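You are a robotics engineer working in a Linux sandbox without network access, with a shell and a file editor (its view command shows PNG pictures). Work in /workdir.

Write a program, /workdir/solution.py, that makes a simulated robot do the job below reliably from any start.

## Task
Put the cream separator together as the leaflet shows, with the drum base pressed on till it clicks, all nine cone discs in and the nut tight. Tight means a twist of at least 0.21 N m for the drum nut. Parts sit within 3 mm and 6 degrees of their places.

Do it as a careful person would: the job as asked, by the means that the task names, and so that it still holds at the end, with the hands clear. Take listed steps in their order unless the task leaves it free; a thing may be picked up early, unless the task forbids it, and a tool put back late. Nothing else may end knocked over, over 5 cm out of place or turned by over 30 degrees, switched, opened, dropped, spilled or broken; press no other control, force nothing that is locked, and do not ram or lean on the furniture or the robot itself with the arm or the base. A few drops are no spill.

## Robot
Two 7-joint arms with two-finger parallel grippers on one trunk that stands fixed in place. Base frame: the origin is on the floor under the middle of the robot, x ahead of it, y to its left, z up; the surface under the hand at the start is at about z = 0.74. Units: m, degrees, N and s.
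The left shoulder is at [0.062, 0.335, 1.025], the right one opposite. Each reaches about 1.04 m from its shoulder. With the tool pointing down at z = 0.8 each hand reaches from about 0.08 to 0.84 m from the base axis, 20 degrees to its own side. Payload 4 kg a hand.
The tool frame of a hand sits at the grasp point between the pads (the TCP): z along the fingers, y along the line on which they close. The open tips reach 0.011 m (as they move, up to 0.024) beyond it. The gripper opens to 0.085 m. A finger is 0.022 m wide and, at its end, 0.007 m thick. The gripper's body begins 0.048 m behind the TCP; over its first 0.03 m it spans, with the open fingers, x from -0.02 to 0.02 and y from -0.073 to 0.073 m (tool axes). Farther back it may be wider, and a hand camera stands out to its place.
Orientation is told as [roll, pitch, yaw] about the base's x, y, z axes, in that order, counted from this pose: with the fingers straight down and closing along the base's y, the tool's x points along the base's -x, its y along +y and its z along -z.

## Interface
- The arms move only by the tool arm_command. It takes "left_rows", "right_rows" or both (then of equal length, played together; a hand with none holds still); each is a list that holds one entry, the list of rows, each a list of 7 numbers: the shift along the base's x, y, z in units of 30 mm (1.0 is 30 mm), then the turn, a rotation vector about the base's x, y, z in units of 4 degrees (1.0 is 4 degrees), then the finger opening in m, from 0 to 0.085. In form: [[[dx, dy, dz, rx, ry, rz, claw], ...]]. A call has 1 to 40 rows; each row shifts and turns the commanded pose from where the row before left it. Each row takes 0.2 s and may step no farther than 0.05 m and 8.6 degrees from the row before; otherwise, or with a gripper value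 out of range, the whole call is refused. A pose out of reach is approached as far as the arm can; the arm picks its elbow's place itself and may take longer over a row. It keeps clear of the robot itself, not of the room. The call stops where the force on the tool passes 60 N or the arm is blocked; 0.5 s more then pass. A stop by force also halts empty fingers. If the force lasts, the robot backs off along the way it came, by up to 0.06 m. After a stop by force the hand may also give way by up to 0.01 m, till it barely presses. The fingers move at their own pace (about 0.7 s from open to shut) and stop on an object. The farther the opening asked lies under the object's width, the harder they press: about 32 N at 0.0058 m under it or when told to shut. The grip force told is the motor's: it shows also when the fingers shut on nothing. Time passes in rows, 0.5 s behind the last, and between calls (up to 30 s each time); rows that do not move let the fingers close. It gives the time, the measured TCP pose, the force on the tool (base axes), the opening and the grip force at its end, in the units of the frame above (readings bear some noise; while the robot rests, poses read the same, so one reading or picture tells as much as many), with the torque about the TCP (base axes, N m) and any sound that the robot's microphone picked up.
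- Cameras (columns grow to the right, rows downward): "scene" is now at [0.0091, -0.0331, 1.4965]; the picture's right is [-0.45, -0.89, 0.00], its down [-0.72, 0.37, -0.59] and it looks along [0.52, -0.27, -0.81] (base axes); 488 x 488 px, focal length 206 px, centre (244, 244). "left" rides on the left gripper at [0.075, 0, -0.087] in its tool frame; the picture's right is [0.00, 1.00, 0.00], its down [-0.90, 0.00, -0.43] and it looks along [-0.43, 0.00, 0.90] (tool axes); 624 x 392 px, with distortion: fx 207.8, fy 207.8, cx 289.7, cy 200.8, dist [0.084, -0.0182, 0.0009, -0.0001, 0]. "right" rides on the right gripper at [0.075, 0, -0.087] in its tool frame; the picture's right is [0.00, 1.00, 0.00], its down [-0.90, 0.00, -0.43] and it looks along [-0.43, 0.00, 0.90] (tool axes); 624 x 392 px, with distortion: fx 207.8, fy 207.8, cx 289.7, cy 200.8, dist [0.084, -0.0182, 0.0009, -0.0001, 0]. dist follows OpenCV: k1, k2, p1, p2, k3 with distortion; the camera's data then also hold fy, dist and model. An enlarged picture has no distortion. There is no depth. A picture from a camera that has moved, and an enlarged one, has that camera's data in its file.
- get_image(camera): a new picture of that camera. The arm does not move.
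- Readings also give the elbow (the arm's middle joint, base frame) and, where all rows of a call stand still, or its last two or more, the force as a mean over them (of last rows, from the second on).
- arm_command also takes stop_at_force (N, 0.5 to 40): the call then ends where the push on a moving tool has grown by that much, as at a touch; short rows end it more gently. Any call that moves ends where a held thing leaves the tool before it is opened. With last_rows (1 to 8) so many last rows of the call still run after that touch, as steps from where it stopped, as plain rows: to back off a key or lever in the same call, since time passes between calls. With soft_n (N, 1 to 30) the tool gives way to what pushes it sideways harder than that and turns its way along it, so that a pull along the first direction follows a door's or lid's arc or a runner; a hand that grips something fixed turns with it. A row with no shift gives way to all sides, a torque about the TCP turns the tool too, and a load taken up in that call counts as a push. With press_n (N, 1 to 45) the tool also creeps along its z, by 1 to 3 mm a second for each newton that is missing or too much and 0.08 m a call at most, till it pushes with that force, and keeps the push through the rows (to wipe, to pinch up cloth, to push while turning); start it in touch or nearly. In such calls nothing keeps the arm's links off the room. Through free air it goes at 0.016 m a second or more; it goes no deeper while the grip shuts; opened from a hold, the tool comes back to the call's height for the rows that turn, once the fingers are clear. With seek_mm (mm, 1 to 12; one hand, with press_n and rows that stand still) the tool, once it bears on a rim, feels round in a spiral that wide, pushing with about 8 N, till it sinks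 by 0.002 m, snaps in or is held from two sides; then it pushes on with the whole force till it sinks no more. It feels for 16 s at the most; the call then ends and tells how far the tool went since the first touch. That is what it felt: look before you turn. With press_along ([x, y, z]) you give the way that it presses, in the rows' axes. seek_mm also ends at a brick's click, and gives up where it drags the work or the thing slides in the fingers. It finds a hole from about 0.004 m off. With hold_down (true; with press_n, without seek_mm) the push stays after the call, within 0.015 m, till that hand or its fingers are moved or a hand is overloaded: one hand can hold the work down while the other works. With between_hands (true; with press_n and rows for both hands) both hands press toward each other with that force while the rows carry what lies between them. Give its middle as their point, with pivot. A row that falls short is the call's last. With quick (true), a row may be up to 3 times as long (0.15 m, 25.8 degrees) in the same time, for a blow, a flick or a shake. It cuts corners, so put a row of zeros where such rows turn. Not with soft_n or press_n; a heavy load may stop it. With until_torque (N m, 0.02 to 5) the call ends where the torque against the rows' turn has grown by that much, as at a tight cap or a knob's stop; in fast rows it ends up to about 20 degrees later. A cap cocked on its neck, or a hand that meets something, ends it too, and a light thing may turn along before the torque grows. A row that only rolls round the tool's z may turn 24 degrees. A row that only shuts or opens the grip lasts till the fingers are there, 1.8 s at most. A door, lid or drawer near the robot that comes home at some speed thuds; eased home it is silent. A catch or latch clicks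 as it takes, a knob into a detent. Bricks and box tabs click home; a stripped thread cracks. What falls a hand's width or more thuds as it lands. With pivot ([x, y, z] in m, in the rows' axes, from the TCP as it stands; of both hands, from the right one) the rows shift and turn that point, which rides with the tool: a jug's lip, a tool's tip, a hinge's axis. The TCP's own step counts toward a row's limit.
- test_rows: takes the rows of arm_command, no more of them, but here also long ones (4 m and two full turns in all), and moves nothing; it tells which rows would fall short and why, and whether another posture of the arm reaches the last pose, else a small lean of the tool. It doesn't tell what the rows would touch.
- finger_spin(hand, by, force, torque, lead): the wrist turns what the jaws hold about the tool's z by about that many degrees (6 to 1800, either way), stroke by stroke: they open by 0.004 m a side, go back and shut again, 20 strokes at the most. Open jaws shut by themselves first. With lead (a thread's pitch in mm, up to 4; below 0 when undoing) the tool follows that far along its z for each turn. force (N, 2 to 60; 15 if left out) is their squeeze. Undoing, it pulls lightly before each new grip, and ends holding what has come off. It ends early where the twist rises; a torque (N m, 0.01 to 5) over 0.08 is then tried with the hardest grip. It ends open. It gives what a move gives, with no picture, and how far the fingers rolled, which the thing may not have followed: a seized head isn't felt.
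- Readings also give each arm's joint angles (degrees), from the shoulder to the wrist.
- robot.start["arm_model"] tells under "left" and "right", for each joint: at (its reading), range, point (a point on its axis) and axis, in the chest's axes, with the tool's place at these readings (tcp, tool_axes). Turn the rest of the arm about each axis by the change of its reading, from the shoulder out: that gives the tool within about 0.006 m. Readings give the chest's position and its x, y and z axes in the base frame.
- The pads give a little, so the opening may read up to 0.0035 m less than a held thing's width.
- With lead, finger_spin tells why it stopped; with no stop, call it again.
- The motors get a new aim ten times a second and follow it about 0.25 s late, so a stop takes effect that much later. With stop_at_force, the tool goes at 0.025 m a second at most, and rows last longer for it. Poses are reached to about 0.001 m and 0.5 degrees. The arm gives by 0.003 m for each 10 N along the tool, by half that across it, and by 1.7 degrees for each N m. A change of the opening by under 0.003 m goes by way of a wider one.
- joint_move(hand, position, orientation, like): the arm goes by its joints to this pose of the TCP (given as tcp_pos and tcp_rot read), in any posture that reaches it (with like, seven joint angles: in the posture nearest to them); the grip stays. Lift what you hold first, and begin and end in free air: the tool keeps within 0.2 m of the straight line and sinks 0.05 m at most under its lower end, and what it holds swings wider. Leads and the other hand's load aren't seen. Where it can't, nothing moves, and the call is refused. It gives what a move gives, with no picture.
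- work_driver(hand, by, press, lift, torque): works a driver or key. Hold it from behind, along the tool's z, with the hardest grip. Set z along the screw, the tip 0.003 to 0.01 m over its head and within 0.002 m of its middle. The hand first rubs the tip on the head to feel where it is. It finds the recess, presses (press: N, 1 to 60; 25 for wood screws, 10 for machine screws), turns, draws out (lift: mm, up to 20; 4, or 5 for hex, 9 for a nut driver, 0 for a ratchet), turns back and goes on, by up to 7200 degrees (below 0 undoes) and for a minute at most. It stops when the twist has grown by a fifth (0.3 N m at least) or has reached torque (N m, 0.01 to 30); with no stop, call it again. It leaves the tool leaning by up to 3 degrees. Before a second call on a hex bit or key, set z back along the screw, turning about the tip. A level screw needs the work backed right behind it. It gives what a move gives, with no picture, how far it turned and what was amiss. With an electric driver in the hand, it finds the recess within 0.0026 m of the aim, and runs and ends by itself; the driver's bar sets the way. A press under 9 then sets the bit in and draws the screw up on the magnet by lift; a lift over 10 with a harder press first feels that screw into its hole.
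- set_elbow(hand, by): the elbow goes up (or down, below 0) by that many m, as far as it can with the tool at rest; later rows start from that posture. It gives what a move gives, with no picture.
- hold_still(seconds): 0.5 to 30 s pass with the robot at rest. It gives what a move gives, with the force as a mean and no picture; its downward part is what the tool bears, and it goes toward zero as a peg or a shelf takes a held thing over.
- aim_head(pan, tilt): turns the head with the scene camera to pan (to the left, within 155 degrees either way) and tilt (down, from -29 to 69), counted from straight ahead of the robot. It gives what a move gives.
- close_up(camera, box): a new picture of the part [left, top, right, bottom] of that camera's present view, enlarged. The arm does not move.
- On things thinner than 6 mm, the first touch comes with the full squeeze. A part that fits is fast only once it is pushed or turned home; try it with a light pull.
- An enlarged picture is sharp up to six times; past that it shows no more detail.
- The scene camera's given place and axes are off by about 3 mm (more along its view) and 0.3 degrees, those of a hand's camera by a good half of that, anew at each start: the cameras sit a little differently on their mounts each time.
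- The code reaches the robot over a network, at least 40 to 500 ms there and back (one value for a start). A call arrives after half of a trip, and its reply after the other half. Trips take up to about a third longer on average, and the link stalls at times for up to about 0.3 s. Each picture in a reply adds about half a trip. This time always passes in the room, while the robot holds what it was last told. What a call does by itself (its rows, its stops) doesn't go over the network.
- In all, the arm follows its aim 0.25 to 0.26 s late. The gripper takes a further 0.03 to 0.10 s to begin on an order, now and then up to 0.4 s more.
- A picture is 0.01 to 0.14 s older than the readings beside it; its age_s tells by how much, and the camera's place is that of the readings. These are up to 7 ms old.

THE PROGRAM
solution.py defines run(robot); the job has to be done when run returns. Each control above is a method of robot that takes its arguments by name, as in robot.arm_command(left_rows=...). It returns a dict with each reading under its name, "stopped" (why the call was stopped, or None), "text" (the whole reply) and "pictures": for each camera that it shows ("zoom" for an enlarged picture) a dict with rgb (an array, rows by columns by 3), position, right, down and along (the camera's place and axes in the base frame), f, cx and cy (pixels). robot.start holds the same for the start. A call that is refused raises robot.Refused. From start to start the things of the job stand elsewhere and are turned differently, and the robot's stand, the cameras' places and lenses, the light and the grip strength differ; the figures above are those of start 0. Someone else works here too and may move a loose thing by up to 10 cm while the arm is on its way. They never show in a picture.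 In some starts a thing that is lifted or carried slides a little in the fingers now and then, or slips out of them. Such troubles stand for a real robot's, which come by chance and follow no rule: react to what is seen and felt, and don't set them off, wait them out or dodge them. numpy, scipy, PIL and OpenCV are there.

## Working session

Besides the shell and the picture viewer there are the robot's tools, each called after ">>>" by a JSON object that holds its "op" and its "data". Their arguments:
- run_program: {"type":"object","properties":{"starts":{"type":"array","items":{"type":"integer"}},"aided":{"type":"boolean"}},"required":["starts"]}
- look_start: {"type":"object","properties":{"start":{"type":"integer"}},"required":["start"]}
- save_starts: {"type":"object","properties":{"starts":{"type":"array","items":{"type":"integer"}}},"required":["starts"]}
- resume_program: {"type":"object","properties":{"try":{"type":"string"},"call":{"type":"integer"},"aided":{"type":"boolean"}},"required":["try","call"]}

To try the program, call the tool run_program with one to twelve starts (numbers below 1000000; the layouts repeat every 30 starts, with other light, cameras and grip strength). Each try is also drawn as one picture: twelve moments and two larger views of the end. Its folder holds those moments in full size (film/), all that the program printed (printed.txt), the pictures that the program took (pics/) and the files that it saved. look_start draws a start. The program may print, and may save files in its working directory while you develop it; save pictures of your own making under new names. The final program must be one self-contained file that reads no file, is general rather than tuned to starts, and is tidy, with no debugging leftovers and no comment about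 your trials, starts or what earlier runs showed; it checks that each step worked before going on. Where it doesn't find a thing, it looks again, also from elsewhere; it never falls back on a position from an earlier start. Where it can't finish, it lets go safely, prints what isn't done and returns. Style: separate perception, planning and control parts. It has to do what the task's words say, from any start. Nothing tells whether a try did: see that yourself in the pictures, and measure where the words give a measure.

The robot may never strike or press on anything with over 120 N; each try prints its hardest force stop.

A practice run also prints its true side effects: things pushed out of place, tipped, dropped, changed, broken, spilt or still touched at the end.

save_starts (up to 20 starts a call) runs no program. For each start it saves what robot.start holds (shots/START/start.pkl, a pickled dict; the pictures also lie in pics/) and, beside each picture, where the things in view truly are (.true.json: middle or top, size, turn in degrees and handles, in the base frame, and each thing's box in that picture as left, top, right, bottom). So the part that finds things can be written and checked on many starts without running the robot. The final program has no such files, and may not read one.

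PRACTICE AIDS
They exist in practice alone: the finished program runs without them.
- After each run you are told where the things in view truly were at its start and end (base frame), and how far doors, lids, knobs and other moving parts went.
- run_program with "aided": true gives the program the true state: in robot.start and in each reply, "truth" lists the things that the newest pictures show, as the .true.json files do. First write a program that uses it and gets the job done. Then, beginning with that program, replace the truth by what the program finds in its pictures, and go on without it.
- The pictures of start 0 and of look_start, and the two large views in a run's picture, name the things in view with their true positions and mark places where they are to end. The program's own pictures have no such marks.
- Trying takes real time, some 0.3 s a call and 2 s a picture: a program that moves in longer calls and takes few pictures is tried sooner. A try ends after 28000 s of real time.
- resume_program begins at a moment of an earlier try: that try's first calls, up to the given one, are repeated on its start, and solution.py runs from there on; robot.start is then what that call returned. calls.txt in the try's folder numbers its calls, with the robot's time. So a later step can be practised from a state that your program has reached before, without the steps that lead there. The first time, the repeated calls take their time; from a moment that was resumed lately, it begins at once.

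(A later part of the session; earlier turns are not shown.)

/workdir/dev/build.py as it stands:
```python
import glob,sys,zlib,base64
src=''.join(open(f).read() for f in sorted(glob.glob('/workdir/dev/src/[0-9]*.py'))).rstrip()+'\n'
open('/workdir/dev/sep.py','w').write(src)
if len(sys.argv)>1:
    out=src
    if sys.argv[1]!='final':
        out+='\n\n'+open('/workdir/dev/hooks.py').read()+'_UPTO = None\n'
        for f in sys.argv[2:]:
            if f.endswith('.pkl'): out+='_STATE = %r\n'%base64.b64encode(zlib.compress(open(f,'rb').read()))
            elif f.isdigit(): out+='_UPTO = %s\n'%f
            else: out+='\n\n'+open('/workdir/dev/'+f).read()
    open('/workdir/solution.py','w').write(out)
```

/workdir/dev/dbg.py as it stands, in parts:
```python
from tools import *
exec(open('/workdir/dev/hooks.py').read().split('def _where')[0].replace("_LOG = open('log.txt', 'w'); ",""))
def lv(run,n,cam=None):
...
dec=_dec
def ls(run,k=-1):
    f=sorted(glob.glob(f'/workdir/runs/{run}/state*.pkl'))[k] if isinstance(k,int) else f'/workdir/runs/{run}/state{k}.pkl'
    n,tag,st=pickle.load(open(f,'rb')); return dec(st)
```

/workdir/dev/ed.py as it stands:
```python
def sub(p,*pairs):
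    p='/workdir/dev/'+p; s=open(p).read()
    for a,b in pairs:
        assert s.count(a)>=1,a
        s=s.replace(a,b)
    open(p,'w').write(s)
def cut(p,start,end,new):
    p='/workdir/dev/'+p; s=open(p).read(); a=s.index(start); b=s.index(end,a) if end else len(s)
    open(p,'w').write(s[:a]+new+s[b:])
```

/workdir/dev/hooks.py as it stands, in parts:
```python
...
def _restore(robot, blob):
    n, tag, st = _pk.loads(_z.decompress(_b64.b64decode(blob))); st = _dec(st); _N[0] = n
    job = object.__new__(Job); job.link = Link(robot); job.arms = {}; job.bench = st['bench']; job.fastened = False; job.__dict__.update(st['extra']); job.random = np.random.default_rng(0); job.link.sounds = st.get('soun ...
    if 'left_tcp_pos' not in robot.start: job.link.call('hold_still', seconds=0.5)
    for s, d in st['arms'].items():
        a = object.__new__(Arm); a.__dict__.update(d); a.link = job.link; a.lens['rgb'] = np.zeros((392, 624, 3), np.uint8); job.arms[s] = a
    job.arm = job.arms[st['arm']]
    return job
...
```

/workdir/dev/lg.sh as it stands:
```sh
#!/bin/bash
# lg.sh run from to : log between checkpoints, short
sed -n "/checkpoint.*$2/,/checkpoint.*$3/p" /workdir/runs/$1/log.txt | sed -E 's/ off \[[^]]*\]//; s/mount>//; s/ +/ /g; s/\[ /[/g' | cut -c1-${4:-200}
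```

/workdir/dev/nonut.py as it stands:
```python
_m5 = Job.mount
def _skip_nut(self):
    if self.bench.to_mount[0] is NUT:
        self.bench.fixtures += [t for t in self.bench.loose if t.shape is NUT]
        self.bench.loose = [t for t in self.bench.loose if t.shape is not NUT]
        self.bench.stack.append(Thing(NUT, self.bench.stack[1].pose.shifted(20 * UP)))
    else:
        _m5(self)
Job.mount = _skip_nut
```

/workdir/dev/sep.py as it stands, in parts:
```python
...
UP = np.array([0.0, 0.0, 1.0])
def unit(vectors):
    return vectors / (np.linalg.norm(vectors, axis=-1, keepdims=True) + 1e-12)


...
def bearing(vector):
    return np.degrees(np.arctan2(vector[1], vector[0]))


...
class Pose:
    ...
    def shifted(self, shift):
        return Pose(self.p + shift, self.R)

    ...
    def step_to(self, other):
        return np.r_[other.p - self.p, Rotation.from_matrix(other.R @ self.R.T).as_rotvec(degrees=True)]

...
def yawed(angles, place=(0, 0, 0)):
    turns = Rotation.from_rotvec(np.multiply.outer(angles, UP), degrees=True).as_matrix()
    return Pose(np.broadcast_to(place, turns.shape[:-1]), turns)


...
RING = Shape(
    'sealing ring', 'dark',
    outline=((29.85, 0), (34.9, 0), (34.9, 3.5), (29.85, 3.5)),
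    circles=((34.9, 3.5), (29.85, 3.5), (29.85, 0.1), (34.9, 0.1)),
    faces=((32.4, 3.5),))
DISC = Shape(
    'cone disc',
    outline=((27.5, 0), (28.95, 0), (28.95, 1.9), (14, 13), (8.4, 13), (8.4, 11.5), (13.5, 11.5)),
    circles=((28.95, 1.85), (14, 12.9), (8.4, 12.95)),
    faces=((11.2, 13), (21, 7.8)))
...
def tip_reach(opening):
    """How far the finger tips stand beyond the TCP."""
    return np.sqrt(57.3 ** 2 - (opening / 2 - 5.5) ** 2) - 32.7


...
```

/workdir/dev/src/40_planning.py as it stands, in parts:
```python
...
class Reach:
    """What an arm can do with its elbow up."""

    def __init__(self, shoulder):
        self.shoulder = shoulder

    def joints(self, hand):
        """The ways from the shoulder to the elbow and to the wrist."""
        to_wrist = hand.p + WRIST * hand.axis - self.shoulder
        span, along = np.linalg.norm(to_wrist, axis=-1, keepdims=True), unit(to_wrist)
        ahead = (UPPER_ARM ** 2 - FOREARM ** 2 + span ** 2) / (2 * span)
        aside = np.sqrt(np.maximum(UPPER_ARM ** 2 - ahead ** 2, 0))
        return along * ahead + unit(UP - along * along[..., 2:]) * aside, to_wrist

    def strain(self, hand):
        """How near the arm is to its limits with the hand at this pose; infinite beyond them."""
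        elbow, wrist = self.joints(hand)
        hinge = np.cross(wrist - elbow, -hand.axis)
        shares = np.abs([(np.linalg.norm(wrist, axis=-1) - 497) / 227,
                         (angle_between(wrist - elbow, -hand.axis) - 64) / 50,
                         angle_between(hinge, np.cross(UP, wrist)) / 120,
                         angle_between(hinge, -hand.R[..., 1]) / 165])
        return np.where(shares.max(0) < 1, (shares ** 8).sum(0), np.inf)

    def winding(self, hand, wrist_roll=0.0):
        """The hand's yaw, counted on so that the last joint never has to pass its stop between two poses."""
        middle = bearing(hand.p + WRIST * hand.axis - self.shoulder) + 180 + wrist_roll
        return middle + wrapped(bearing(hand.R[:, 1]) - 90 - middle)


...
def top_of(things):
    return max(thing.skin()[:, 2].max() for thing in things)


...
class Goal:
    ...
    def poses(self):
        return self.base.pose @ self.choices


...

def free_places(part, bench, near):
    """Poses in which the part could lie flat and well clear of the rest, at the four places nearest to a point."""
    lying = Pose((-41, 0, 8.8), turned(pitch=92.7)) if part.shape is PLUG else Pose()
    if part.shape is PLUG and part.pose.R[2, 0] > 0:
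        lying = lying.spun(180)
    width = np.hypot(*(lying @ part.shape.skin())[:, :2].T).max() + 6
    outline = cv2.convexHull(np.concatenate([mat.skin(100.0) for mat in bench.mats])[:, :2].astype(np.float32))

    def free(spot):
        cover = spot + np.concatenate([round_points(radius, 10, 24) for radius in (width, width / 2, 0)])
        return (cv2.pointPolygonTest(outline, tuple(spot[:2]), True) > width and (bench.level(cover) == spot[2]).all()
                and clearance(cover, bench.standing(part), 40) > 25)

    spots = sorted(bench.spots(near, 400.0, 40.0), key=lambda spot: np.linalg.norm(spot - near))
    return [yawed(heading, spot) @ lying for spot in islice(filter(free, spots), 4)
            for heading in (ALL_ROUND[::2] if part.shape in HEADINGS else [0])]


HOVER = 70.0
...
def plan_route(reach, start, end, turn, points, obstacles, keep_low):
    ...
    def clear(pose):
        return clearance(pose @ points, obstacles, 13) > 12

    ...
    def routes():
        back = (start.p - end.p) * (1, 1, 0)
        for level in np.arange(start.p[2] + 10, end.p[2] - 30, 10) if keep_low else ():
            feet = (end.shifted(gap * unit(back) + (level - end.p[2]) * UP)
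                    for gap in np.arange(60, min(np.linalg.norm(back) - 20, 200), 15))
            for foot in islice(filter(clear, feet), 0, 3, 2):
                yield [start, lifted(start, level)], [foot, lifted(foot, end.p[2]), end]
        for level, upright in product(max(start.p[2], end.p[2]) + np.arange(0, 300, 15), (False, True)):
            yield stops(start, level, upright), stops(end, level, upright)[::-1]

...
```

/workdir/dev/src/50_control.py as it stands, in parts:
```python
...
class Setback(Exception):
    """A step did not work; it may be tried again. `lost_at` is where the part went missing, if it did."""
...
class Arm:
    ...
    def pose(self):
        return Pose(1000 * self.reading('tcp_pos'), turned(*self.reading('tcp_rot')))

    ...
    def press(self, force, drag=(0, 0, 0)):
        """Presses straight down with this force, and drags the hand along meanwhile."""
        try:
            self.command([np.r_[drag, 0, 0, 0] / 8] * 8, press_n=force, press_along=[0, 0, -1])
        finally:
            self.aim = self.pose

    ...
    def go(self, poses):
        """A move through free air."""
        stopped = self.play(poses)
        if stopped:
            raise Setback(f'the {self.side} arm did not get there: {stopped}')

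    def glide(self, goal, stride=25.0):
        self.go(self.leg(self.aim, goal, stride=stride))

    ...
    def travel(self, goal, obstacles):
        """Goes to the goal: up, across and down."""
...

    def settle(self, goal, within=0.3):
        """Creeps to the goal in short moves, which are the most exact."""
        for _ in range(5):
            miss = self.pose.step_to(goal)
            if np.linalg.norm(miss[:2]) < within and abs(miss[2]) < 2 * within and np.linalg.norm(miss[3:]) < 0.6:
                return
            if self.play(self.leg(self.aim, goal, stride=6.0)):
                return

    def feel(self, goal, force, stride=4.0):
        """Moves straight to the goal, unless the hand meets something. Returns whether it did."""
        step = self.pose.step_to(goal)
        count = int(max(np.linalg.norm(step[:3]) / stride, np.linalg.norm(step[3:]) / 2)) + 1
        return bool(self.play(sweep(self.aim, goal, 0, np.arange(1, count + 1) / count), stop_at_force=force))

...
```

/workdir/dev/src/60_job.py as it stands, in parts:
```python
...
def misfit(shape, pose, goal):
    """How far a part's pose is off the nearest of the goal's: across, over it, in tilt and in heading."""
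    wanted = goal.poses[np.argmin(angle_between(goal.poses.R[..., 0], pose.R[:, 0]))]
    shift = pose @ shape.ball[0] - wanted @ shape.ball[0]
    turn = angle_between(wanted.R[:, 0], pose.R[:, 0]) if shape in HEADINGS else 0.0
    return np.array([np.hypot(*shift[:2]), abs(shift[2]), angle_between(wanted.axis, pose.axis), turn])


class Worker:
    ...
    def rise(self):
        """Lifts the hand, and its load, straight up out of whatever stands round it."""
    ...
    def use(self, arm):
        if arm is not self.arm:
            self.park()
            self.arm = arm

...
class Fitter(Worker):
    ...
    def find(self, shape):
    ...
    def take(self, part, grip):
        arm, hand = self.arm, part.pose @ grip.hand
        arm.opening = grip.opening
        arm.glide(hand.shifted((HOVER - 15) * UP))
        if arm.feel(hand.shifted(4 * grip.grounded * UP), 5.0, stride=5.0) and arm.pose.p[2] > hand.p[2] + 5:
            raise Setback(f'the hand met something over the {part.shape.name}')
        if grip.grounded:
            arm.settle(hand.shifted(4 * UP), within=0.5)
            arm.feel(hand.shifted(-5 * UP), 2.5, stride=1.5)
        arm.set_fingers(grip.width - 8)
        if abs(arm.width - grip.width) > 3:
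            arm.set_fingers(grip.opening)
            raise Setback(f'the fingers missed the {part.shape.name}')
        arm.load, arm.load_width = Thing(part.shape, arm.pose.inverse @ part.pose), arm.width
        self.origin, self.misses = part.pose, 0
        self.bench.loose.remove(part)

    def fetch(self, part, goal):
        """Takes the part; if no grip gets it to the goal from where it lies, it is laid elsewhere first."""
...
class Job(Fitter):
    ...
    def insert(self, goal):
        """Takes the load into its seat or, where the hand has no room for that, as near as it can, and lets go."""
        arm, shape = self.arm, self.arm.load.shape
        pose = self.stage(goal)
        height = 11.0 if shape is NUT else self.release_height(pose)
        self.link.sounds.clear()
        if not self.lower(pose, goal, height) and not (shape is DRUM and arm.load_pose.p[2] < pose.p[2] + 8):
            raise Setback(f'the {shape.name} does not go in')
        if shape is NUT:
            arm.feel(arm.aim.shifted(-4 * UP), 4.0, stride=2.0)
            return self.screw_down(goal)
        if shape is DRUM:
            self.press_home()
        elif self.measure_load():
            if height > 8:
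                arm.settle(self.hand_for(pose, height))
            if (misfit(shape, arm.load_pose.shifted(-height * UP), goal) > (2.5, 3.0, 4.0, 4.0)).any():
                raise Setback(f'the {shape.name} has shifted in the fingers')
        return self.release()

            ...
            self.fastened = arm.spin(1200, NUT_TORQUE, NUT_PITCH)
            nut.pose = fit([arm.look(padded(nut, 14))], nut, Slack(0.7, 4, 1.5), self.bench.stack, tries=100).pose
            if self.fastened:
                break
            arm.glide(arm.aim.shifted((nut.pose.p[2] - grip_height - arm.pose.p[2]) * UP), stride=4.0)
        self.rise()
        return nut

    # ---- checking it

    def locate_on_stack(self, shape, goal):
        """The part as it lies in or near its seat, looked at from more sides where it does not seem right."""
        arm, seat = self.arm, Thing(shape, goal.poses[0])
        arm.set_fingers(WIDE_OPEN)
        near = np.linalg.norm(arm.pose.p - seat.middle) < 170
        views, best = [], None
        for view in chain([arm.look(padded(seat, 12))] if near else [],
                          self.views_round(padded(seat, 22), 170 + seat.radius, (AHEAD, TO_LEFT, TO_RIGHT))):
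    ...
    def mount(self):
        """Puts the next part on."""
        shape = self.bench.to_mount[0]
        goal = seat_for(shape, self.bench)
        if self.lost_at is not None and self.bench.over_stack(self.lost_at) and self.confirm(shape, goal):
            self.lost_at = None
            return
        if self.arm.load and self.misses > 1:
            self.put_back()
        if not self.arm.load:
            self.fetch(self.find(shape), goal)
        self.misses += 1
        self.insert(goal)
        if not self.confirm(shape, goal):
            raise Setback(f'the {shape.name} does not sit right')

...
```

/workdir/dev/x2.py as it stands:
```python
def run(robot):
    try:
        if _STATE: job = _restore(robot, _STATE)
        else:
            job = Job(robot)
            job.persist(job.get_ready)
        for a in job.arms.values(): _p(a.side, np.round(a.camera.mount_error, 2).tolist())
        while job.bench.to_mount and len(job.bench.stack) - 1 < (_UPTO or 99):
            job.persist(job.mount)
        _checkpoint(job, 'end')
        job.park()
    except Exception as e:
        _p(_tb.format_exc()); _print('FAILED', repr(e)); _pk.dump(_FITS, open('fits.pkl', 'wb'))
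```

```bash
cd /workdir/dev; bash lg.sh 017_start5 "sealing ring" "zzz" 220 | head -50; echo; grep -n "checkpoint" ../runs/017_start6/log.txt; tail -n 75 ../runs/017_start6/log.txt | sed -E 's/ +/ /g; s/\[ /[/g' | cut -c1-420 | head -48
```

```text
== checkpoint 48 sealing ring
49 171s ine_up>travel>travel>command r [385.8 197.7 838.4] [0 -1 180] F [-0.2 0.7 -0.7] w82.7 q [-4 61 2 66 -59] 
 fit measure [50] sealing ring (389.1,199.5,757.4 t0.2 h-0.0) step [3.1 0.3 -0.8 0.1 -1.2 0. ] m0.93 s0.82
51 172s unt>fetch>take>glide>command r [388. 199.4 823. ] [0 0 180] F [-0.6 0.4 0.4] w82.7 q [-3 62 3 64 -60] 
52 175s ount>fetch>take>feel>command r [389.3 200.4 769.7] [0 0 180] F [0. -1.4 0.1] w82.7 q [-3 64 3 58 -60] {'stop_at_force': 5.0} 
53 177s tch>take>set_fingers>command r [389.2 199.5 769.2] [0 0 -180] F [0.8 -0.3 0.2] w69.7 q [-3 64 3 57 -60] 
54 184s >stage>travel>travel>command r [521.8 -231. 930.8] [0 0 178] F [-0.7 -1.2 0.3] w69.7 q [-5 91 2 61 -16] 
 fit measure_load [55] sealing ring (521.8,-230.3,920.8 t5.0 h-1.9) step [0.2 0.6 1.8 4.9 0.1 -0. ] m0.89 s0.78
 fit follow_stack [55] drum base (521.4,-231.4,801.1 t0.0 h178.0) step [-0.1 -0.1 -0. 0. -0. 0. ] m0.89 s0.79
56 186s t>insert>stage>glide>command r [522.3 -230.7 929.5] [5 0 178] F [-0.4 0. -0.6] w69.7 q [-3 90 7 62 -21] 
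57 189s nt>insert>lower>feel>command r [522.1 -230.9 865.2] [5 0 178] F [0.6 -0.1 -0.3] w69.7 q [-2 96 7 52 -22] {'stop_at_force': 4.0} 
58 190s >insert>lower>settle>command r [521. -230.6 865.8] [5 0 178] F [-0.1 0.4 0.8] w69.7 q [-2 95 7 52 -22] 
59 192s nt>insert>lower>feel>command r [521.2 -230.4 852.2] [5 0 178] F [0. -0.1 -0.1] w69.7 q [-2 96 7 50 -22] {'stop_at_force': 4.0} 
 fit measure_load [60] sealing ring (521.3,-230.8,842.3 t0.3 h-2.0) step [0.1 -0.2 0.1 0.1 -0.1 -0. ] m0.82 s0.70
 fit measure_load [60] sealing ring (521.3,-230.8,842.3 t0.3 h-2.0) step [0.1 -0.2 0.1 0.1 -0.1 -0. ] m0.84 s0.70
61 194s >insert>settle>command r [521.3 -231.5 852.6] [5 0 178] F [0.1 0. -1. ] w69.7 q [-2 96 7 50 -22] 
62 195s >insert>settle>command r [521.3 -231.3 852.8] [5 0 178] F [-0.7 -0.4 -0.3] w69.7 q [-2 96 8 50 -23] 
63 196s >insert>settle>command r [521.3 -231.3 852.7] [5 0 178] F [0.1 -0.5 0.2] w69.7 q [-2 96 8 50 -23] 
64 197s >insert>settle>command r [521.4 -231.4 852.7] [5 0 178] F [0.4 -0.7 0.7] w69.7 q [-2 96 7 50 -22] 
65 198s >insert>settle>command r [521.2 -231.7 851.4] [5 0 178] F [-0.9 0. -0.2] w69.7 q [-2 96 7 50 -22] 
66 199s e>let_go>set_fingers>command r [521.1 -231.7 851.6] [5 0 178] F [-0.6 -0.4 -0.5] w74.5 q [-2 97 8 50 -22] 
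67 202s t>release>rise>glide>command r [521.4 -230.6 935.8] [5 0 178] F [-0.1 -0.3 -0.1] w74.5 q [-2 90 6 63 -21] 
68 203s on_stack>set_fingers>command r [521.4 -230.6 935.6] [5 0 178] F [-0.2 -0.1 0.7] w85.4 q [-2 90 6 63 -21] 
 fit locate_on_stack [69] sealing ring (520.4,-232.3,810.9 t7.1 h177.8) step [-1. -0.9 4.5 -3.3 6.3 -0. ] m0.93 s0.80
70 205s to_see>travel>travel>command r [493.6 -230.4 920.1] [0 0 180] F [0.8 0.4 -0.5] w85.4 q [-5 97 3 57 -15] 
 fit locate_on_stack [69, 71] sealing ring (520.4,-232.2,810.9 t6.4 h177.9) step [-1. -0.8 4.5 -2.8 5.7 -0. ] m0.89 s0.80
72 211s to_see>travel>travel>command r [440.8 -325.3 885.8] [0 0 -60] F [0. -0.4 0.6] w85.4 q [-32 112 18 47 102] 
 fit locate_on_stack [69, 71, 73] sealing ring (520.3,-232.2,810.5 t7.2 h177.8) step [-1.1 -0.8 4.1 -3.8 6.2 -0. ] m0.87 s0.80
74 217s to_see>travel>travel>command r [541.6 -115.4 894.5] [0 -15 0] F [0.3 -0.2 0.2] w85.4 q [-40 98 43 48 118] 
75 218s ee>travel>travel>raise_elbow set_elbow r [541.7 -115.2 895. ] [0 -15 0] F [0.7 0.2 -0.1] w85.4 q [-28 98 34 44 125] {'by': 0.018433944754030335} 
 fit locate_on_stack [69, 71, 73, 76] sealing ring (520.3,-232.2,810.6 t7.3 h177.8) step [-1.1 -0.8 4.2 -4. 6.1 -0. ] m0.87 s0.80
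 fit locate_on_stack [69, 71, 73, 76] sealing ring (520.3,-232.2,810.6 t7.4 h177.8) step [-1.1 -0.8 4.2 -4. 6.2 0. ] m0.88 s0.80
 fit locate_on_stack [69, 71, 73, 76] sealing ring (520.3,-232.2,810.6 t7.4 h177.8) step [-1.1 -0.8 -5.8 -4. 6.2 -0. ] m0.88 s0.80
 fit locate_on_stack [69, 71, 73, 76] sealing ring (525.7,-230.2,823.2 t12.7 h178.0) step [4.3 1.2 -8.2 -12.6 1.5 0.1] m0.35 s0.78
 fit locate_on_stack [69, 71, 73, 76] sealing ring (523.4,-233.2,839.6 t9.6 h177.4) step [2. -1.8 -11.5 6. -7.5 -0.2] m0.22 s0.75
!! Setback: the sealing ring does not sit right.
77 223s get_clear>rise>glide>command r [541.8 -115.2 930.9] [0 -15 0] F [-0.4 0.7 -1.3] w85.4 q [-31 95 32 49 128] 
== checkpoint 77 sealing ring
78 228s to_see>travel>travel>command r [542.7 -255.1 903.9] [0 0 -45] F [0.2 0. -0.9] w85.4 q [-24 89 15 60 114] 
 fit measure [79] sealing ring (520.3,-232.2,811.1 t7.7 h177.8) step [0. 0. 0.5 -0.2 0.3 0. ] m0.85 s0.78
!! Setback: there is no way to take the sealing ring.
80 251s get_clear>rise>glide>command r [542.5 -254.8 929.5] [0 0 -45] F [0.3 -0.8 -0.9] w85.4 q [-24 87 14 63 114] 
== checkpoint 80 sealing ring
81 254s to_see>travel>travel>command r [542. -253.9 904.9] [0 0 -45] F [-0.1 1.3 -0.4] w85.4 q [-22 90 14 59 114] 
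 fit measure [82] sealing ring (520.5,-232.3,811.0 t7.6 h177.8) step [0.1 -0.2 -0.1 0.1 -0.1 -0. ] m0.86 s0.78
!! Setback: there is no way to take the sealing ring.
83 278s get_clear>rise>glide>command r [542.4 -254.2 928.5] [0 0 -45] F [-0.8 0.8 0.2] w85.4 q [-23 88 14 63 115] 
== checkpoint 83 sealing ring
84 282s to_see>travel>travel>command r [542.7 -254.3 904.4] [0 0 -45] F [-0.3 0.1 0.2] w85.4 q [-22 90 14 59 114] 
 fit measure [85] sealing ring (520.5,-232.0,810.8 t7.7 h177.8) step [0. 0.3 -0.2 -0.1 0. 0. ] m0.85 s0.77

39:== checkpoint 27 drum base
60:== checkpoint 45 sealing ring
86:== checkpoint 67 cone disc
113:== checkpoint 89 cone disc
138:== checkpoint 109 cone disc
144:== checkpoint 113 cone disc
148:== checkpoint 115 cone disc
152:== checkpoint 117 cone disc
156:== checkpoint 119 cone disc
160:== checkpoint 121 cone disc
164:== checkpoint 123 cone disc
98 284s nt>insert>lower>feel>command r [596.8 -128.4 899.8] [1 10 -149] F [-0.8 -0.3 -0.3] w57.5 q [-2 85 0 49 11] {'stop_at_force': 4.0} 
99 289s nt>insert>lower>feel>command r [596.3 -128.4 852.1] [1 10 -149] F [0.5 0.2 -0.6] w57.5 q [-2 88 0 42 11] {'stop_at_force': 4.0} 
 fit measure_load [100] cone disc (598.5,-126.4,842.6 t0.3 h1.5) step [-0. -0. 0.6 -0.1 0.2 0. ] m0.73 s0.79
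 fit measure_load [100] cone disc (598.5,-126.4,842.6 t0.3 h1.5) step [-0. -0. 0.6 -0.1 0.2 0. ] m0.73 s0.79
101 291s >mount>insert>settle>command r [596.6 -127.6 852.1] [1 10 -149] F [0.1 0.3 -1.6] w57.5 q [-2 88 0 42 11] 
102 292s >mount>insert>settle>command r [596.5 -127.7 851.9] [1 10 -149] F [-0.4 -0.5 -0.4] w57.5 q [-2 88 0 42 11] 
103 293s >mount>insert>settle>command r [596.5 -127.7 851.9] [1 10 -149] F [-0.9 -0.6 0.1] w57.5 q [-2 88 0 42 11] 
104 295s >mount>insert>settle>command r [596.5 -128.6 851.6] [1 10 -149] F [0.4 0.4 -0.5] w57.5 q [-2 88 0 42 11] 
105 296s >mount>insert>settle>command r [596.5 -128.6 851.4] [1 10 -149] F [-0.4 0. 0.2] w57.5 q [-2 88 0 42 11] 
106 297s e>let_go>set_fingers>command r [596.5 -128.6 851.5] [1 10 -149] F [-0.1 0.4 -0.2] w66.7 q [-2 88 0 42 11] 
107 300s t>release>rise>glide>command r [597.1 -128.6 936.3] [1 10 -149] F [-0.5 0.1 -0.9] w66.7 q [-2 82 0 54 11] 
108 301s on_stack>set_fingers>command r [597. -128.6 936.1] [1 10 -149] F [0.7 -0.8 0.5] w85.4 q [-2 82 0 54 11] 
 fit locate_on_stack [109] cone disc (598.8,-125.8,818.5 t0.2 h-178.5) step [0. 0.4 0.4 -0.1 0.1 -0. ] m0.93 s0.80
## placed cone disc (0.0,-0.6,78.5 t0.0 h-0.0) right
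== checkpoint 109 cone disc
110 311s e>park>travel>travel>command r [289.4 -660.2 1149.7] [0 0 -130] F [0.6 0.2 -0.1] w85.4 q [20 74 -4 94 109] 
111 312s e>park>travel>travel>command r [289.3 -660.3 1149.7] [0 0 -130] F [-0.2 0.1 -0.9] w85.4 q [20 74 -4 94 109] 
112 318s ine_up>travel>travel>command l [676.9 187.8 1149. ] [0 8 134] F [1. -0.6 -0.2] w72.4 q [-22 2 16 117 32] left hand out of reach, approached as far as the arm can: row 20 (row 20: joint 4, 6 at its end (1 is at the shoulder); short by 0.014 m and 0.0 degrees)
!! Setback: the left arm did not get there: out of reach.
113 319s et_clear>set_fingers>command l [676.8 187.8 1149.1] [0 8 134] F [-0.4 0.2 0. ] w76.1 q [-22 2 16 117 32] 
== checkpoint 113 cone disc
114 320s ine_up>travel>travel>command l [676.8 187.8 1149.1] [0 8 134] F [0.6 0. 0.1] w72.5 q [-22 2 16 117 32] left hand out of reach, approached as far as the arm can: row 1 (row 1: joint 4, 6 at its end (1 is at the shoulder); short by 0.014 m and 0.0 degrees)
!! Setback: the left arm did not get there: out of reach.
115 322s et_clear>set_fingers>command l [676.8 187.8 1149.1] [0 8 134] F [-0.1 -0.2 0.5] w76.3 q [-22 2 16 117 32] 
== checkpoint 115 cone disc
116 323s ine_up>travel>travel>command l [676.8 187.8 1149.1] [0 8 134] F [-0.4 0.5 0.2] w72.4 q [-22 2 16 117 32] left hand out of reach, approached as far as the arm can: row 1 (row 1: joint 4, 6 at its end (1 is at the shoulder); short by 0.014 m and 0.0 degrees)
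!! Setback: the left arm did not get there: out of reach.
117 324s et_clear>set_fingers>command l [676.8 187.8 1149.1] [0 8 134] F [-0.7 -0.3 0.5] w76.3 q [-22 2 16 117 32] 
== checkpoint 117 cone disc
118 326s ine_up>travel>travel>command l [676.8 187.8 1149.1] [0 8 134] F [-0.7 0.2 0.1] w72.3 q [-22 2 16 117 32] left hand out of reach, approached as far as the arm can: row 1 (row 1: joint 4, 6 at its end (1 is at the shoulder); short by 0.014 m and 0.0 degrees)
!! Setback: the left arm did not get there: out of reach.
119 327s et_clear>set_fingers>command l [676.8 187.8 1149.1] [0 8 134] F [-0.6 0. 0.6] w76.2 q [-22 2 16 117 32] 
== checkpoint 119 cone disc
120 328s ine_up>travel>travel>command l [676.8 187.8 1149.1] [0 8 134] F [-0.7 0. -0.1] w72.3 q [-22 2 16 117 32] left hand out of reach, approached as far as the arm can: row 1 (row 1: joint 4, 6 at its end (1 is at the shoulder); short by 0.014 m and 0.0 degrees)
!! Setback: the left arm did not get there: out of reach.
121 330s et_clear>set_fingers>command l [676.8 187.8 1149.1] [0 8 134] F [0.1 0.2 0. ] w76.2 q [-22 2 16 117 32] 
== checkpoint 121 cone disc
122 332s ine_up>travel>travel>command l [676.8 187.8 1149. ] [0 8 134] F [0.5 -1.3 -0.1] w72.3 q [-22 2 16 117 32] left hand out of reach, approached as far as the arm can: row 1 (row 1: joint 4, 6 at its end (1 is at the shoulder); short by 0.013 m and 0.0 degrees)
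!! Setback: the left arm did not get there: out of reach.
123 332s et_clear>set_fingers>command l [676.8 187.8 1149.1] [0 8 134] F [0. 1.1 0.4] w76.5 q [-22 2 16 117 32] 
== checkpoint 123 cone disc
124 334s ine_up>travel>travel>command l [676.8 187.8 1149.1] [0 8 134] F [0.7 0.7 -0.2] w72.6 q [-22 2 16 117 32] left hand out of reach, approached as far as the arm can: row 1 (row 1: joint 4, 6 at its end (1 is at the shoulder); short by 0.013 m and 0.0 degrees)
!! Setback: the left arm did not get there: out of reach.
Traceback (most recent call last):
 File "solution.py", line 2030, in run
 job.persist(job.mount)
 ~~~~~~~~~~~^^^^^^^^^^^
 File "solution.py", line 1414, in persist
```

```bash
cd /workdir/dev; cat > /tmp/e.py <<'EOF'
import sys; sys.path.insert(0,'/workdir/dev')
from ed import *
sub('src/40_planning.py',
('''        for level, upright in product(max(start.p[2], end.p[2]) + np.arange(0, 300, 15), (False, True)):
''','''        low, high = sorted((start.p[2], end.p[2]))
        for level, upright in product([*np.arange(high, high + 300, 15), *np.arange(high, low, -30)], (False, True)):
'''),
('''    """What an arm can do with its elbow up."""

    def __init__(self, shoulder):
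        self.shoulder = shoulder
''','''    """What an arm can do with its elbow up."""

    def __init__(self, shoulder):
        self.shoulder = shoulder
        self.shunned = []  # poses of the hand that have just let it down
'''),
('''        return np.where(shares.max(0) < 1, (shares ** 8).sum(0), np.inf)
''','''        doubt = sum(4 * np.exp(-((hand.p - other.p) ** 2).sum(-1) / 60 ** 2 - ((hand.R - other.R) ** 2).sum((-2, -1)))
                    for other in self.shunned)
        return np.where(shares.max(0) < 1, (shares ** 8).sum(0) + doubt, np.inf)
'''),
('''def free_places(''','''def plan_nudge(reach, part, seat):
    """Where shut fingers touch the high side of a part that hangs over its seat, and their drag; or None."""
    offset = (part.pose.p - seat.p) * (1, 1, 0)
    outward = unit(offset - 30 * part.pose.axis * (1, 1, 0))
    tips = seat.p * (1, 1, 0) + outward * np.clip(offset @ outward + 31, 33, 38) + top_of([part]) * UP
    hands = yawed(bearing(outward) + np.array([-10, 0, 10, 170, 180, 190]), tips + tip_reach(0) * UP)
    costs = reach.strain(hands) + (0.2, 0, 0.2, 0.2, 0, 0.2)
    drag = -outward * np.clip(offset @ outward + 1, 2.5, tips @ outward - seat.p @ outward - 29.5)
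    return (hands[np.argmin(costs)], drag) if np.isfinite(costs.min()) else None


def free_places('''))
sub('src/50_control.py',
('''        if stopped:
            raise Setback(f'the {self.side} arm did not''','''        if stopped:
            self.reach.shunned.append(poses[-1])
            raise Setback(f'the {self.side} arm did not'''),
('''    def settle(self, goal, within=0.3):
        """Creeps to the goal in short moves, which are the most exact."""
        for _ in range(5):
            miss = self.pose.step_to(goal)
            if np.linalg.norm(miss[:2]) < within and abs(miss[2]) < 2 * within and np.linalg.norm(miss[3:]) < 0.6:
''','''    def settle(self, goal, within=0.5):
        """Creeps to the goal in short moves, which are the most exact."""
        for _ in range(3):
            miss = self.pose.step_to(goal)
            if np.linalg.norm(miss[:2]) < within and abs(miss[2]) < 1.5 and np.linalg.norm(miss[3:]) < 0.8:
'''))
sub('src/60_job.py',
('''        arm.glide(hand.shifted((HOVER - 15) * UP))
''','''        arm.glide(hand.shifted((HOVER - 15) * UP))
        arm.reach.shunned.append(hand)
'''),
('''        self.origin, self.misses = part.pose, 0
''','''        arm.reach.shunned.clear()
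        self.origin, self.misses = part.pose, 0
'''),
("arm.settle(hand.shifted(4 * UP), within=0.5)","arm.settle(hand.shifted(4 * UP))"),
('''    # ---- checking it
''','''    def nudge(self, part, goal):
        """Coaxes a part that hangs over its seat, where the fingers cannot take it, down into it."""
        for arm in sorted(self.arms.values(), key=lambda arm: arm is not self.arm):
            plan = plan_nudge(arm.reach, part, goal.poses[0])
            if plan:
                self.use(arm)
                hand, drag = plan
                arm.opening = 0.0
                self.travel(hand.shifted((top_of(self.bench.stack) + 20 - top_of([part])) * UP))
                arm.feel(hand.shifted(5 * UP), 4.0, stride=5.0)
                if arm.feel(hand.shifted(-8 * UP), 2.5, stride=1.5):
                    arm.press(3.0, drag)
                return self.rise()
        raise Setback(f'the {part.shape.name} is out of reach')

    # ---- checking it
'''),
('''        if not self.arm.load:
            self.fetch(self.find(shape), goal)
        self.misses += 1
        self.insert(goal)
''','''        part = None if self.arm.load else self.find(shape)
        if part and shape in (RING, DISC) and (misfit(shape, part.pose, goal)[:2] < (20, 18)).all():
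            self.nudge(part, goal)
        else:
            if part:
                self.fetch(part, goal)
            self.misses += 1
            self.insert(goal)
'''))
sub('hooks.py',
("a = object.__new__(Arm); a.__dict__.update(d);","a = object.__new__(Arm); a.__dict__.update(d); a.reach.__dict__.setdefault('shunned', []);"))
sub('dbg.py',("n,tag,st=pickle.load(open(f,'rb')); return dec(st)","n,tag,st=pickle.load(open(f,'rb')); st=dec(st)\n    for a in st['arms'].values(): a['reach'].__dict__.setdefault('shunned',[])\n    return st"))
EOF
python3 /tmp/e.py; python3 build.py dev x2.py nonut.py 3 ../runs/017_start5/state0077.pkl; sed -n 74,80p ../runs/017_start5/calls.txt | cut -c1-150
```

```text
74 217.1 s arm_command
75 218.4 s set_elbow
76 218.6 s close_up
77 222.9 s arm_command
78 227.9 s arm_command
79 228.1 s close_up
80 251.2 s arm_command
```

>>> {"op": "resume_program", "data": {"try": "017_start5", "call": 77}}

```text
start 5: the program ran to its end; ended at 288 s after 28 calls; force stops 0; side effects: none; picture: runs/018_start5/film.png
truly, at the start (base frame, m): separator base middle [0.52, -0.232, 0.794], turned -91.0 degrees; sealing ring middle [0.388, 0.199, 0.759], turned -90.0 degrees; cone disc middle [0.474, 0.199, 0.771], turned -90.0 degrees; cone disc middle [0.474, 0.111, 0.771], turned -90.0 degrees; cone disc middle [0.474, 0.023, 0.771], turned -90.0 degrees; cone disc middle [0.559, 0.2, 0.771], turned -90.0 degrees; cone disc middle [0.559, 0.112, 0.771], turned -90.0 degrees; cone disc middle [0.56, 0.024, 0.771], turned -90.0 degrees; cone disc middle [0.644, 0.2, 0.771], turned -90.0 degrees; cone disc middle [0.645, 0.112, 0.771], turned -90.0 degrees; cone disc middle [0.645, 0.024, 0.771], turned -90.0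 degrees; top disc middle [0.645, -0.064, 0.779], turned -90.0 degrees; drum hood middle [0.352, 0.046, 0.785], turned -157.0 degrees; milk spout middle [0.396, -0.433, 0.764], turned -162.0 degrees; cream spout middle [0.491, -0.757, 0.756], turned -93.0 degrees; float chamber middle [0.434, -0.605, 0.766], turned -14.0 degrees
truly, at the end (base frame, m): separator base middle [0.52, -0.232, 0.794], turned -91.0 degrees; sealing ring middle [0.521, -0.232, 0.808], turned -91.0 degrees; cone disc middle [0.474, 0.199, 0.771], turned -90.0 degrees; cone disc middle [0.474, 0.111, 0.771], turned -90.0 degrees; cone disc middle [0.474, 0.023, 0.771], turned -90.0 degrees; cone disc middle [0.559, 0.2, 0.771], turned -90.0 degrees; cone disc middle [0.559, 0.112, 0.771], turned -90.0 degrees; cone disc middle [0.521, -0.232, 0.82], turned -92.0 degrees; cone disc middle [0.644, 0.2, 0.771], turned -90.0 degrees; cone disc middle [0.645, 0.112, 0.771], turned -90.0 degrees; cone disc middle [0.645, 0.024, 0.771], turned -90.0 degrees; top disc middle [0.645, -0.064, 0.779], turned -90.0 degrees; drum hood middle [0.352, 0.046, 0.785], turned -157.0 degrees; milk spout middle [0.396, -0.433, 0.764], turned -162.0 degrees; cream spout middle [0.491, -0.757, 0.756], turned -93.0 degrees; float chamber middle [0.434, -0.605, 0.766], turned -14.0 degrees
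```

```bash
cd /workdir/dev; bash lg.sh 018_start5 "sealing ring" "zzz" 220 | head -50
```

```text
== checkpoint 77 sealing ring
78 229s >nudge>travel>travel>command r [493.2 -250.1 941. ] [0 0 -146] F [0.7 -0.8 -0.1] w0.0 q [0 97 0 60 24] 
79 233s ist>nudge>feel>command r [493.5 -250.6 847.9] [0 0 -146] F [0.2 -0.3 -1.3] w0.0 q [-1 104 0 44 24] {'stop_at_force': 4.0} 
80 236s ist>nudge>feel>command r [493. -249.7 838. ] [0 0 -146] F [-0.1 0.1 0.8] w0.0 q [-1 104 0 43 24] {'stop_at_force': 2.5} stopped in row 9 (right hand): TOUCH; 
81 238s st>nudge>press>command r [495. -249.1 837.9] [0 0 -146] F [-2.2 0.2 2. ] w0.0 q [-1 104 0 43 24] {'press_n': 3.0, 'press_along': [0, 0, -1]} 
82 241s unt>nudge>rise>glide>command r [495.8 -248.4 939.4] [0 0 -146] F [0. 0.1 0.4] w0.0 q [-1 96 0 60 24] 
83 243s on_stack>set_fingers>command r [495.7 -248.3 939.1] [0 0 -146] F [0.3 -0.8 0.2] w85.1 q [-1 96 0 60 24] 
 fit locate_on_stack [84] sealing ring (521.0,-231.5,806.4 t0.8 h178.0) step [-0.4 -0.1 0. -0.2 0.8 0. ] m0.85 s0.79
## placed sealing ring (0.3,-0.0,66.4 t0.0 h-0.0) right
== checkpoint 84 cone disc
85 248s ine_up>travel>travel>command r [562.7 23.9 844.8] [0 0 -150] F [0. 0.3 1.1] w72.6 q [-1 63 1 66 -6] 
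 fit measure [86] cone disc (560.3,24.2,765.1 t0.3 h0.0) step [-1. 0.9 0.8 0.3 -0.3 0. ] m0.98 s1.00
87 249s unt>fetch>take>glide>command r [562.2 24.6 829.4] [0 0 -150] F [-0.6 0.2 0.3] w72.6 q [-1 64 1 63 -6] 
88 252s ount>fetch>take>feel>command r [558.7 24.4 774.7] [0 0 -150] F [-0.6 0.6 0.2] w72.6 q [-1 68 2 56 -6] {'stop_at_force': 5.0} 
89 254s tch>take>set_fingers>command r [558.7 24.4 775.1] [0 0 -150] F [0.5 0.3 0.7] w57.7 q [-1 68 2 56 -6] 
90 260s >stage>travel>travel>command r [520.3 -232.1 928.8] [0 0 -152] F [-0.7 0.2 -0.2] w57.7 q [0 92 0 60 16] 
 fit measure_load [91] cone disc (521.0,-231.3,918.6 t0.8 h-1.9) step [-0.8 1. -0.2 0.6 0.5 0.1] m0.78 s1.00
 fit measure_load [91] cone disc (521.0,-231.3,918.5 t0.9 h-1.9) step [-0.9 1. -0.2 0.6 0.5 0.1] m0.77 s1.00
 fit follow_stack [91] drum base (521.4,-231.5,801.0 t0.0 h178.0) step [0. -0.1 -0.2 0. -0. -0. ] m0.95 s0.66
92 262s t>insert>stage>glide>command r [520.6 -232.5 928.9] [1 0 -152] F [-0.2 0.4 -0.8] w57.7 q [0 92 1 59 15] 
93 264s nt>insert>lower>feel>command r [519.6 -232.3 899.5] [1 0 -152] F [-0.1 -0.1 -0.2] w57.7 q [0 95 1 54 15] {'stop_at_force': 4.0} 
94 265s >insert>lower>settle>command r [520.8 -231.4 900.6] [1 0 -152] F [0. 1.2 -0.4] w57.7 q [0 95 1 55 15] 
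95 266s >insert>lower>settle>command r [520.5 -231.9 900.5] [1 0 -152] F [-0.7 0.3 -0.1] w57.7 q [0 95 1 54 14] 
96 271s nt>insert>lower>feel>command r [520.2 -231.4 851.8] [1 0 -152] F [0.1 0.1 0. ] w57.7 q [0 98 1 47 14] {'stop_at_force': 4.0} 
 fit measure_load [97] cone disc (521.0,-230.7,841.6 t0.1 h-2.2) step [-0.1 -0. 0. 0.1 0.2 0. ] m0.78 s0.80
 fit measure_load [97] cone disc (521.0,-230.7,841.6 t0.2 h-2.2) step [-0.1 -0. -0. 0.1 0.2 0. ] m0.78 s0.80
98 272s >insert>settle>command r [520.3 -231.4 852.3] [1 0 -152] F [-0.5 -0.5 -0.1] w57.7 q [0 98 1 47 14] 
99 273s >insert>settle>command r [520. -232.1 853.6] [1 0 -152] F [0.6 -0.6 -0.5] w57.7 q [0 99 1 47 14] 
100 274s >insert>settle>command r [520.5 -232.4 852.3] [1 1 -152] F [0. -0.2 -0.3] w57.7 q [0 99 1 46 14] 
101 276s e>let_go>set_fingers>command r [520.5 -232.4 852.3] [1 1 -152] F [0.1 0.8 -1. ] w66.4 q [0 99 1 46 14] 
102 278s t>release>rise>glide>command r [520.8 -232.3 934.9] [1 1 -152] F [-0.6 0.4 0.2] w66.4 q [0 92 1 60 15] 
103 279s on_stack>set_fingers>command r [520.7 -232.3 934.7] [1 1 -152] F [-0.4 0. 0. ] w85.3 q [0 92 1 60 15] 
 fit locate_on_stack [104] cone disc (521.6,-232.1,814.5 t0.2 h178.0) step [0.2 -0.6 0.3 -0.1 -0.1 0. ] m0.94 s0.81
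## placed cone disc (-0.2,0.4,74.5 t0.0 h0.0) right
== checkpoint 104 end
105 288s park>travel>travel>command r [290.1 -660.6 1149.6] [0 0 -130] F [-0.1 0.6 -0.2] w85.3 q [22 74 -5 94 110] 
```

```bash
cd /workdir/dev; python3 - <<'EOF'
from ed import *
sub('src/60_job.py',("            if height > 8:\n","            if shape is RING:\n"))
EOF
python3 build.py dev x2.py nonut.py
```

```text
(no output)
```

>>> {"op": "run_program", "data": {"starts": [6,7]}}

```text
start 6: the program ran to its end; ended at 934 s after 365 calls; force stops 0; side effects: none; picture: runs/019_start6/film.png
truly, at the start (base frame, m): separator base middle [0.598, -0.127, 0.794], turned -88.0 degrees; sealing ring middle [0.474, 0.287, 0.759], turned -89.0 degrees; cone disc middle [0.56, 0.289, 0.771], turned -89.0 degrees; cone disc middle [0.562, 0.201, 0.771], turned -89.0 degrees; cone disc middle [0.564, 0.113, 0.771], turned -89.0 degrees; cone disc middle [0.645, 0.291, 0.771], turned -89.0 degrees; cone disc middle [0.647, 0.203, 0.771], turned -89.0 degrees; cone disc middle [0.649, 0.116, 0.771], turned -89.0 degrees; cone disc middle [0.73, 0.294, 0.771], turned -89.0 degrees; cone disc middle [0.732, 0.206, 0.771], turned -89.0 degrees; cone disc middle [0.734, 0.118, 0.771], turned -89.0 degrees; top disc middle [0.737, 0.03, 0.779], turned -89.0 degrees; drum hood middle [0.456, -0.094, 0.777], turned -160.0 degrees; milk spout middle [0.495, -0.327, 0.764], turned -7.0 degrees; cream spout middle [0.418, -0.563, 0.763], turned -169.0 degrees; float chamber middle [0.65, -0.5, 0.766], turned -14.0 degrees
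truly, at the end (base frame, m): separator base middle [0.598, -0.127, 0.794], turned -88.0 degrees; sealing ring middle [0.598, -0.127, 0.808], turned -102.0 degrees; cone disc middle [0.599, -0.126, 0.848], turned -97.0 degrees; cone disc middle [0.599, -0.126, 0.832], turned -92.0 degrees; cone disc middle [0.599, -0.127, 0.82], turned -87.0 degrees; cone disc middle [0.599, -0.127, 0.844], turned -91.0 degrees; cone disc middle [0.599, -0.126, 0.836], turned -92.0 degrees; cone disc middle [0.599, -0.127, 0.824], turned -87.0 degrees; cone disc middle [0.599, -0.127, 0.852], turned -91.0 degrees; cone disc middle [0.599, -0.127, 0.84], turned -92.0 degrees; cone disc middle [0.599, -0.127, 0.828], turned -92.0 degrees; top disc middle [0.599, -0.127, 0.863], turned -87.0 degrees; drum hood middle [0.599, -0.127, 0.846], turned -159.0 degrees; milk spout middle [0.619, -0.115, 0.859], turned 121.0 degrees; cream spout middle [0.583, -0.145, 0.885], turned -40.0 degrees; float chamber middle [0.598, -0.126, 0.913], turned -12.0 degrees
Setback: the fingers missed the drum hood.
Setback: the drum hood is not where it was.

start 7: the program ran to its end; ended at 834 s after 385 calls; force stops 0; side effects: none; picture: runs/019_start7/film.png
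truly, at the start (base frame, m): separator base middle [0.502, -0.224, 0.794], turned -90.0 degrees; sealing ring middle [0.364, 0.175, 0.759], turned -90.0 degrees; cone disc middle [0.449, 0.175, 0.771], turned -90.0 degrees; cone disc middle [0.449, 0.087, 0.771], turned -90.0 degrees; cone disc middle [0.449, -0.001, 0.771], turned -90.0 degrees; cone disc middle [0.535, 0.175, 0.771], turned -90.0 degrees; cone disc middle [0.535, 0.087, 0.771], turned -90.0 degrees; cone disc middle [0.535, -0.001, 0.771], turned -90.0 degrees; cone disc middle [0.62, 0.175, 0.771], turned -90.0 degrees; cone disc middle [0.62, 0.087, 0.771], turned -90.0 degrees; cone disc middle [0.62, -0.001, 0.771], turned -90.0 degrees; top disc middle [0.62, -0.089, 0.779], turned -90.0 degrees; drum hood middle [0.346, 0.033, 0.785], turned -166.0 degrees; milk spout middle [0.384, -0.423, 0.764], turned 3.0 degrees; cream spout middle [0.399, -0.682, 0.764], turned -68.0 degrees; float chamber middle [0.704, -0.573, 0.763], turned 125.0 degrees
truly, at the end (base frame, m): separator base middle [0.502, -0.224, 0.794], turned -90.0 degrees; sealing ring middle [0.503, -0.224, 0.808], turned -91.0 degrees; cone disc middle [0.503, -0.224, 0.848], turned -11.0 degrees; cone disc middle [0.503, -0.223, 0.836], turned -95.0 degrees; cone disc middle [0.503, -0.224, 0.824], turned -76.0 degrees; cone disc middle [0.503, -0.224, 0.844], turned -92.0 degrees; cone disc middle [0.503, -0.223, 0.832], turned -89.0 degrees; cone disc middle [0.503, -0.224, 0.82], turned -90.0 degrees; cone disc middle [0.503, -0.224, 0.852], turned -81.0 degrees; cone disc middle [0.503, -0.223, 0.84], turned -89.0 degrees; cone disc middle [0.504, -0.224, 0.828], turned -91.0 degrees; top disc middle [0.503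, -0.224, 0.863], turned -97.0 degrees; drum hood middle [0.503, -0.224, 0.846], turned -166.0 degrees; milk spout middle [0.488, -0.206, 0.859], turned -141.0 degrees; cream spout middle [0.488, -0.243, 0.885], turned -41.0 degrees; float chamber middle [0.503, -0.225, 0.913], turned 124.0 degrees
Setback: the cone disc left the fingers.
```

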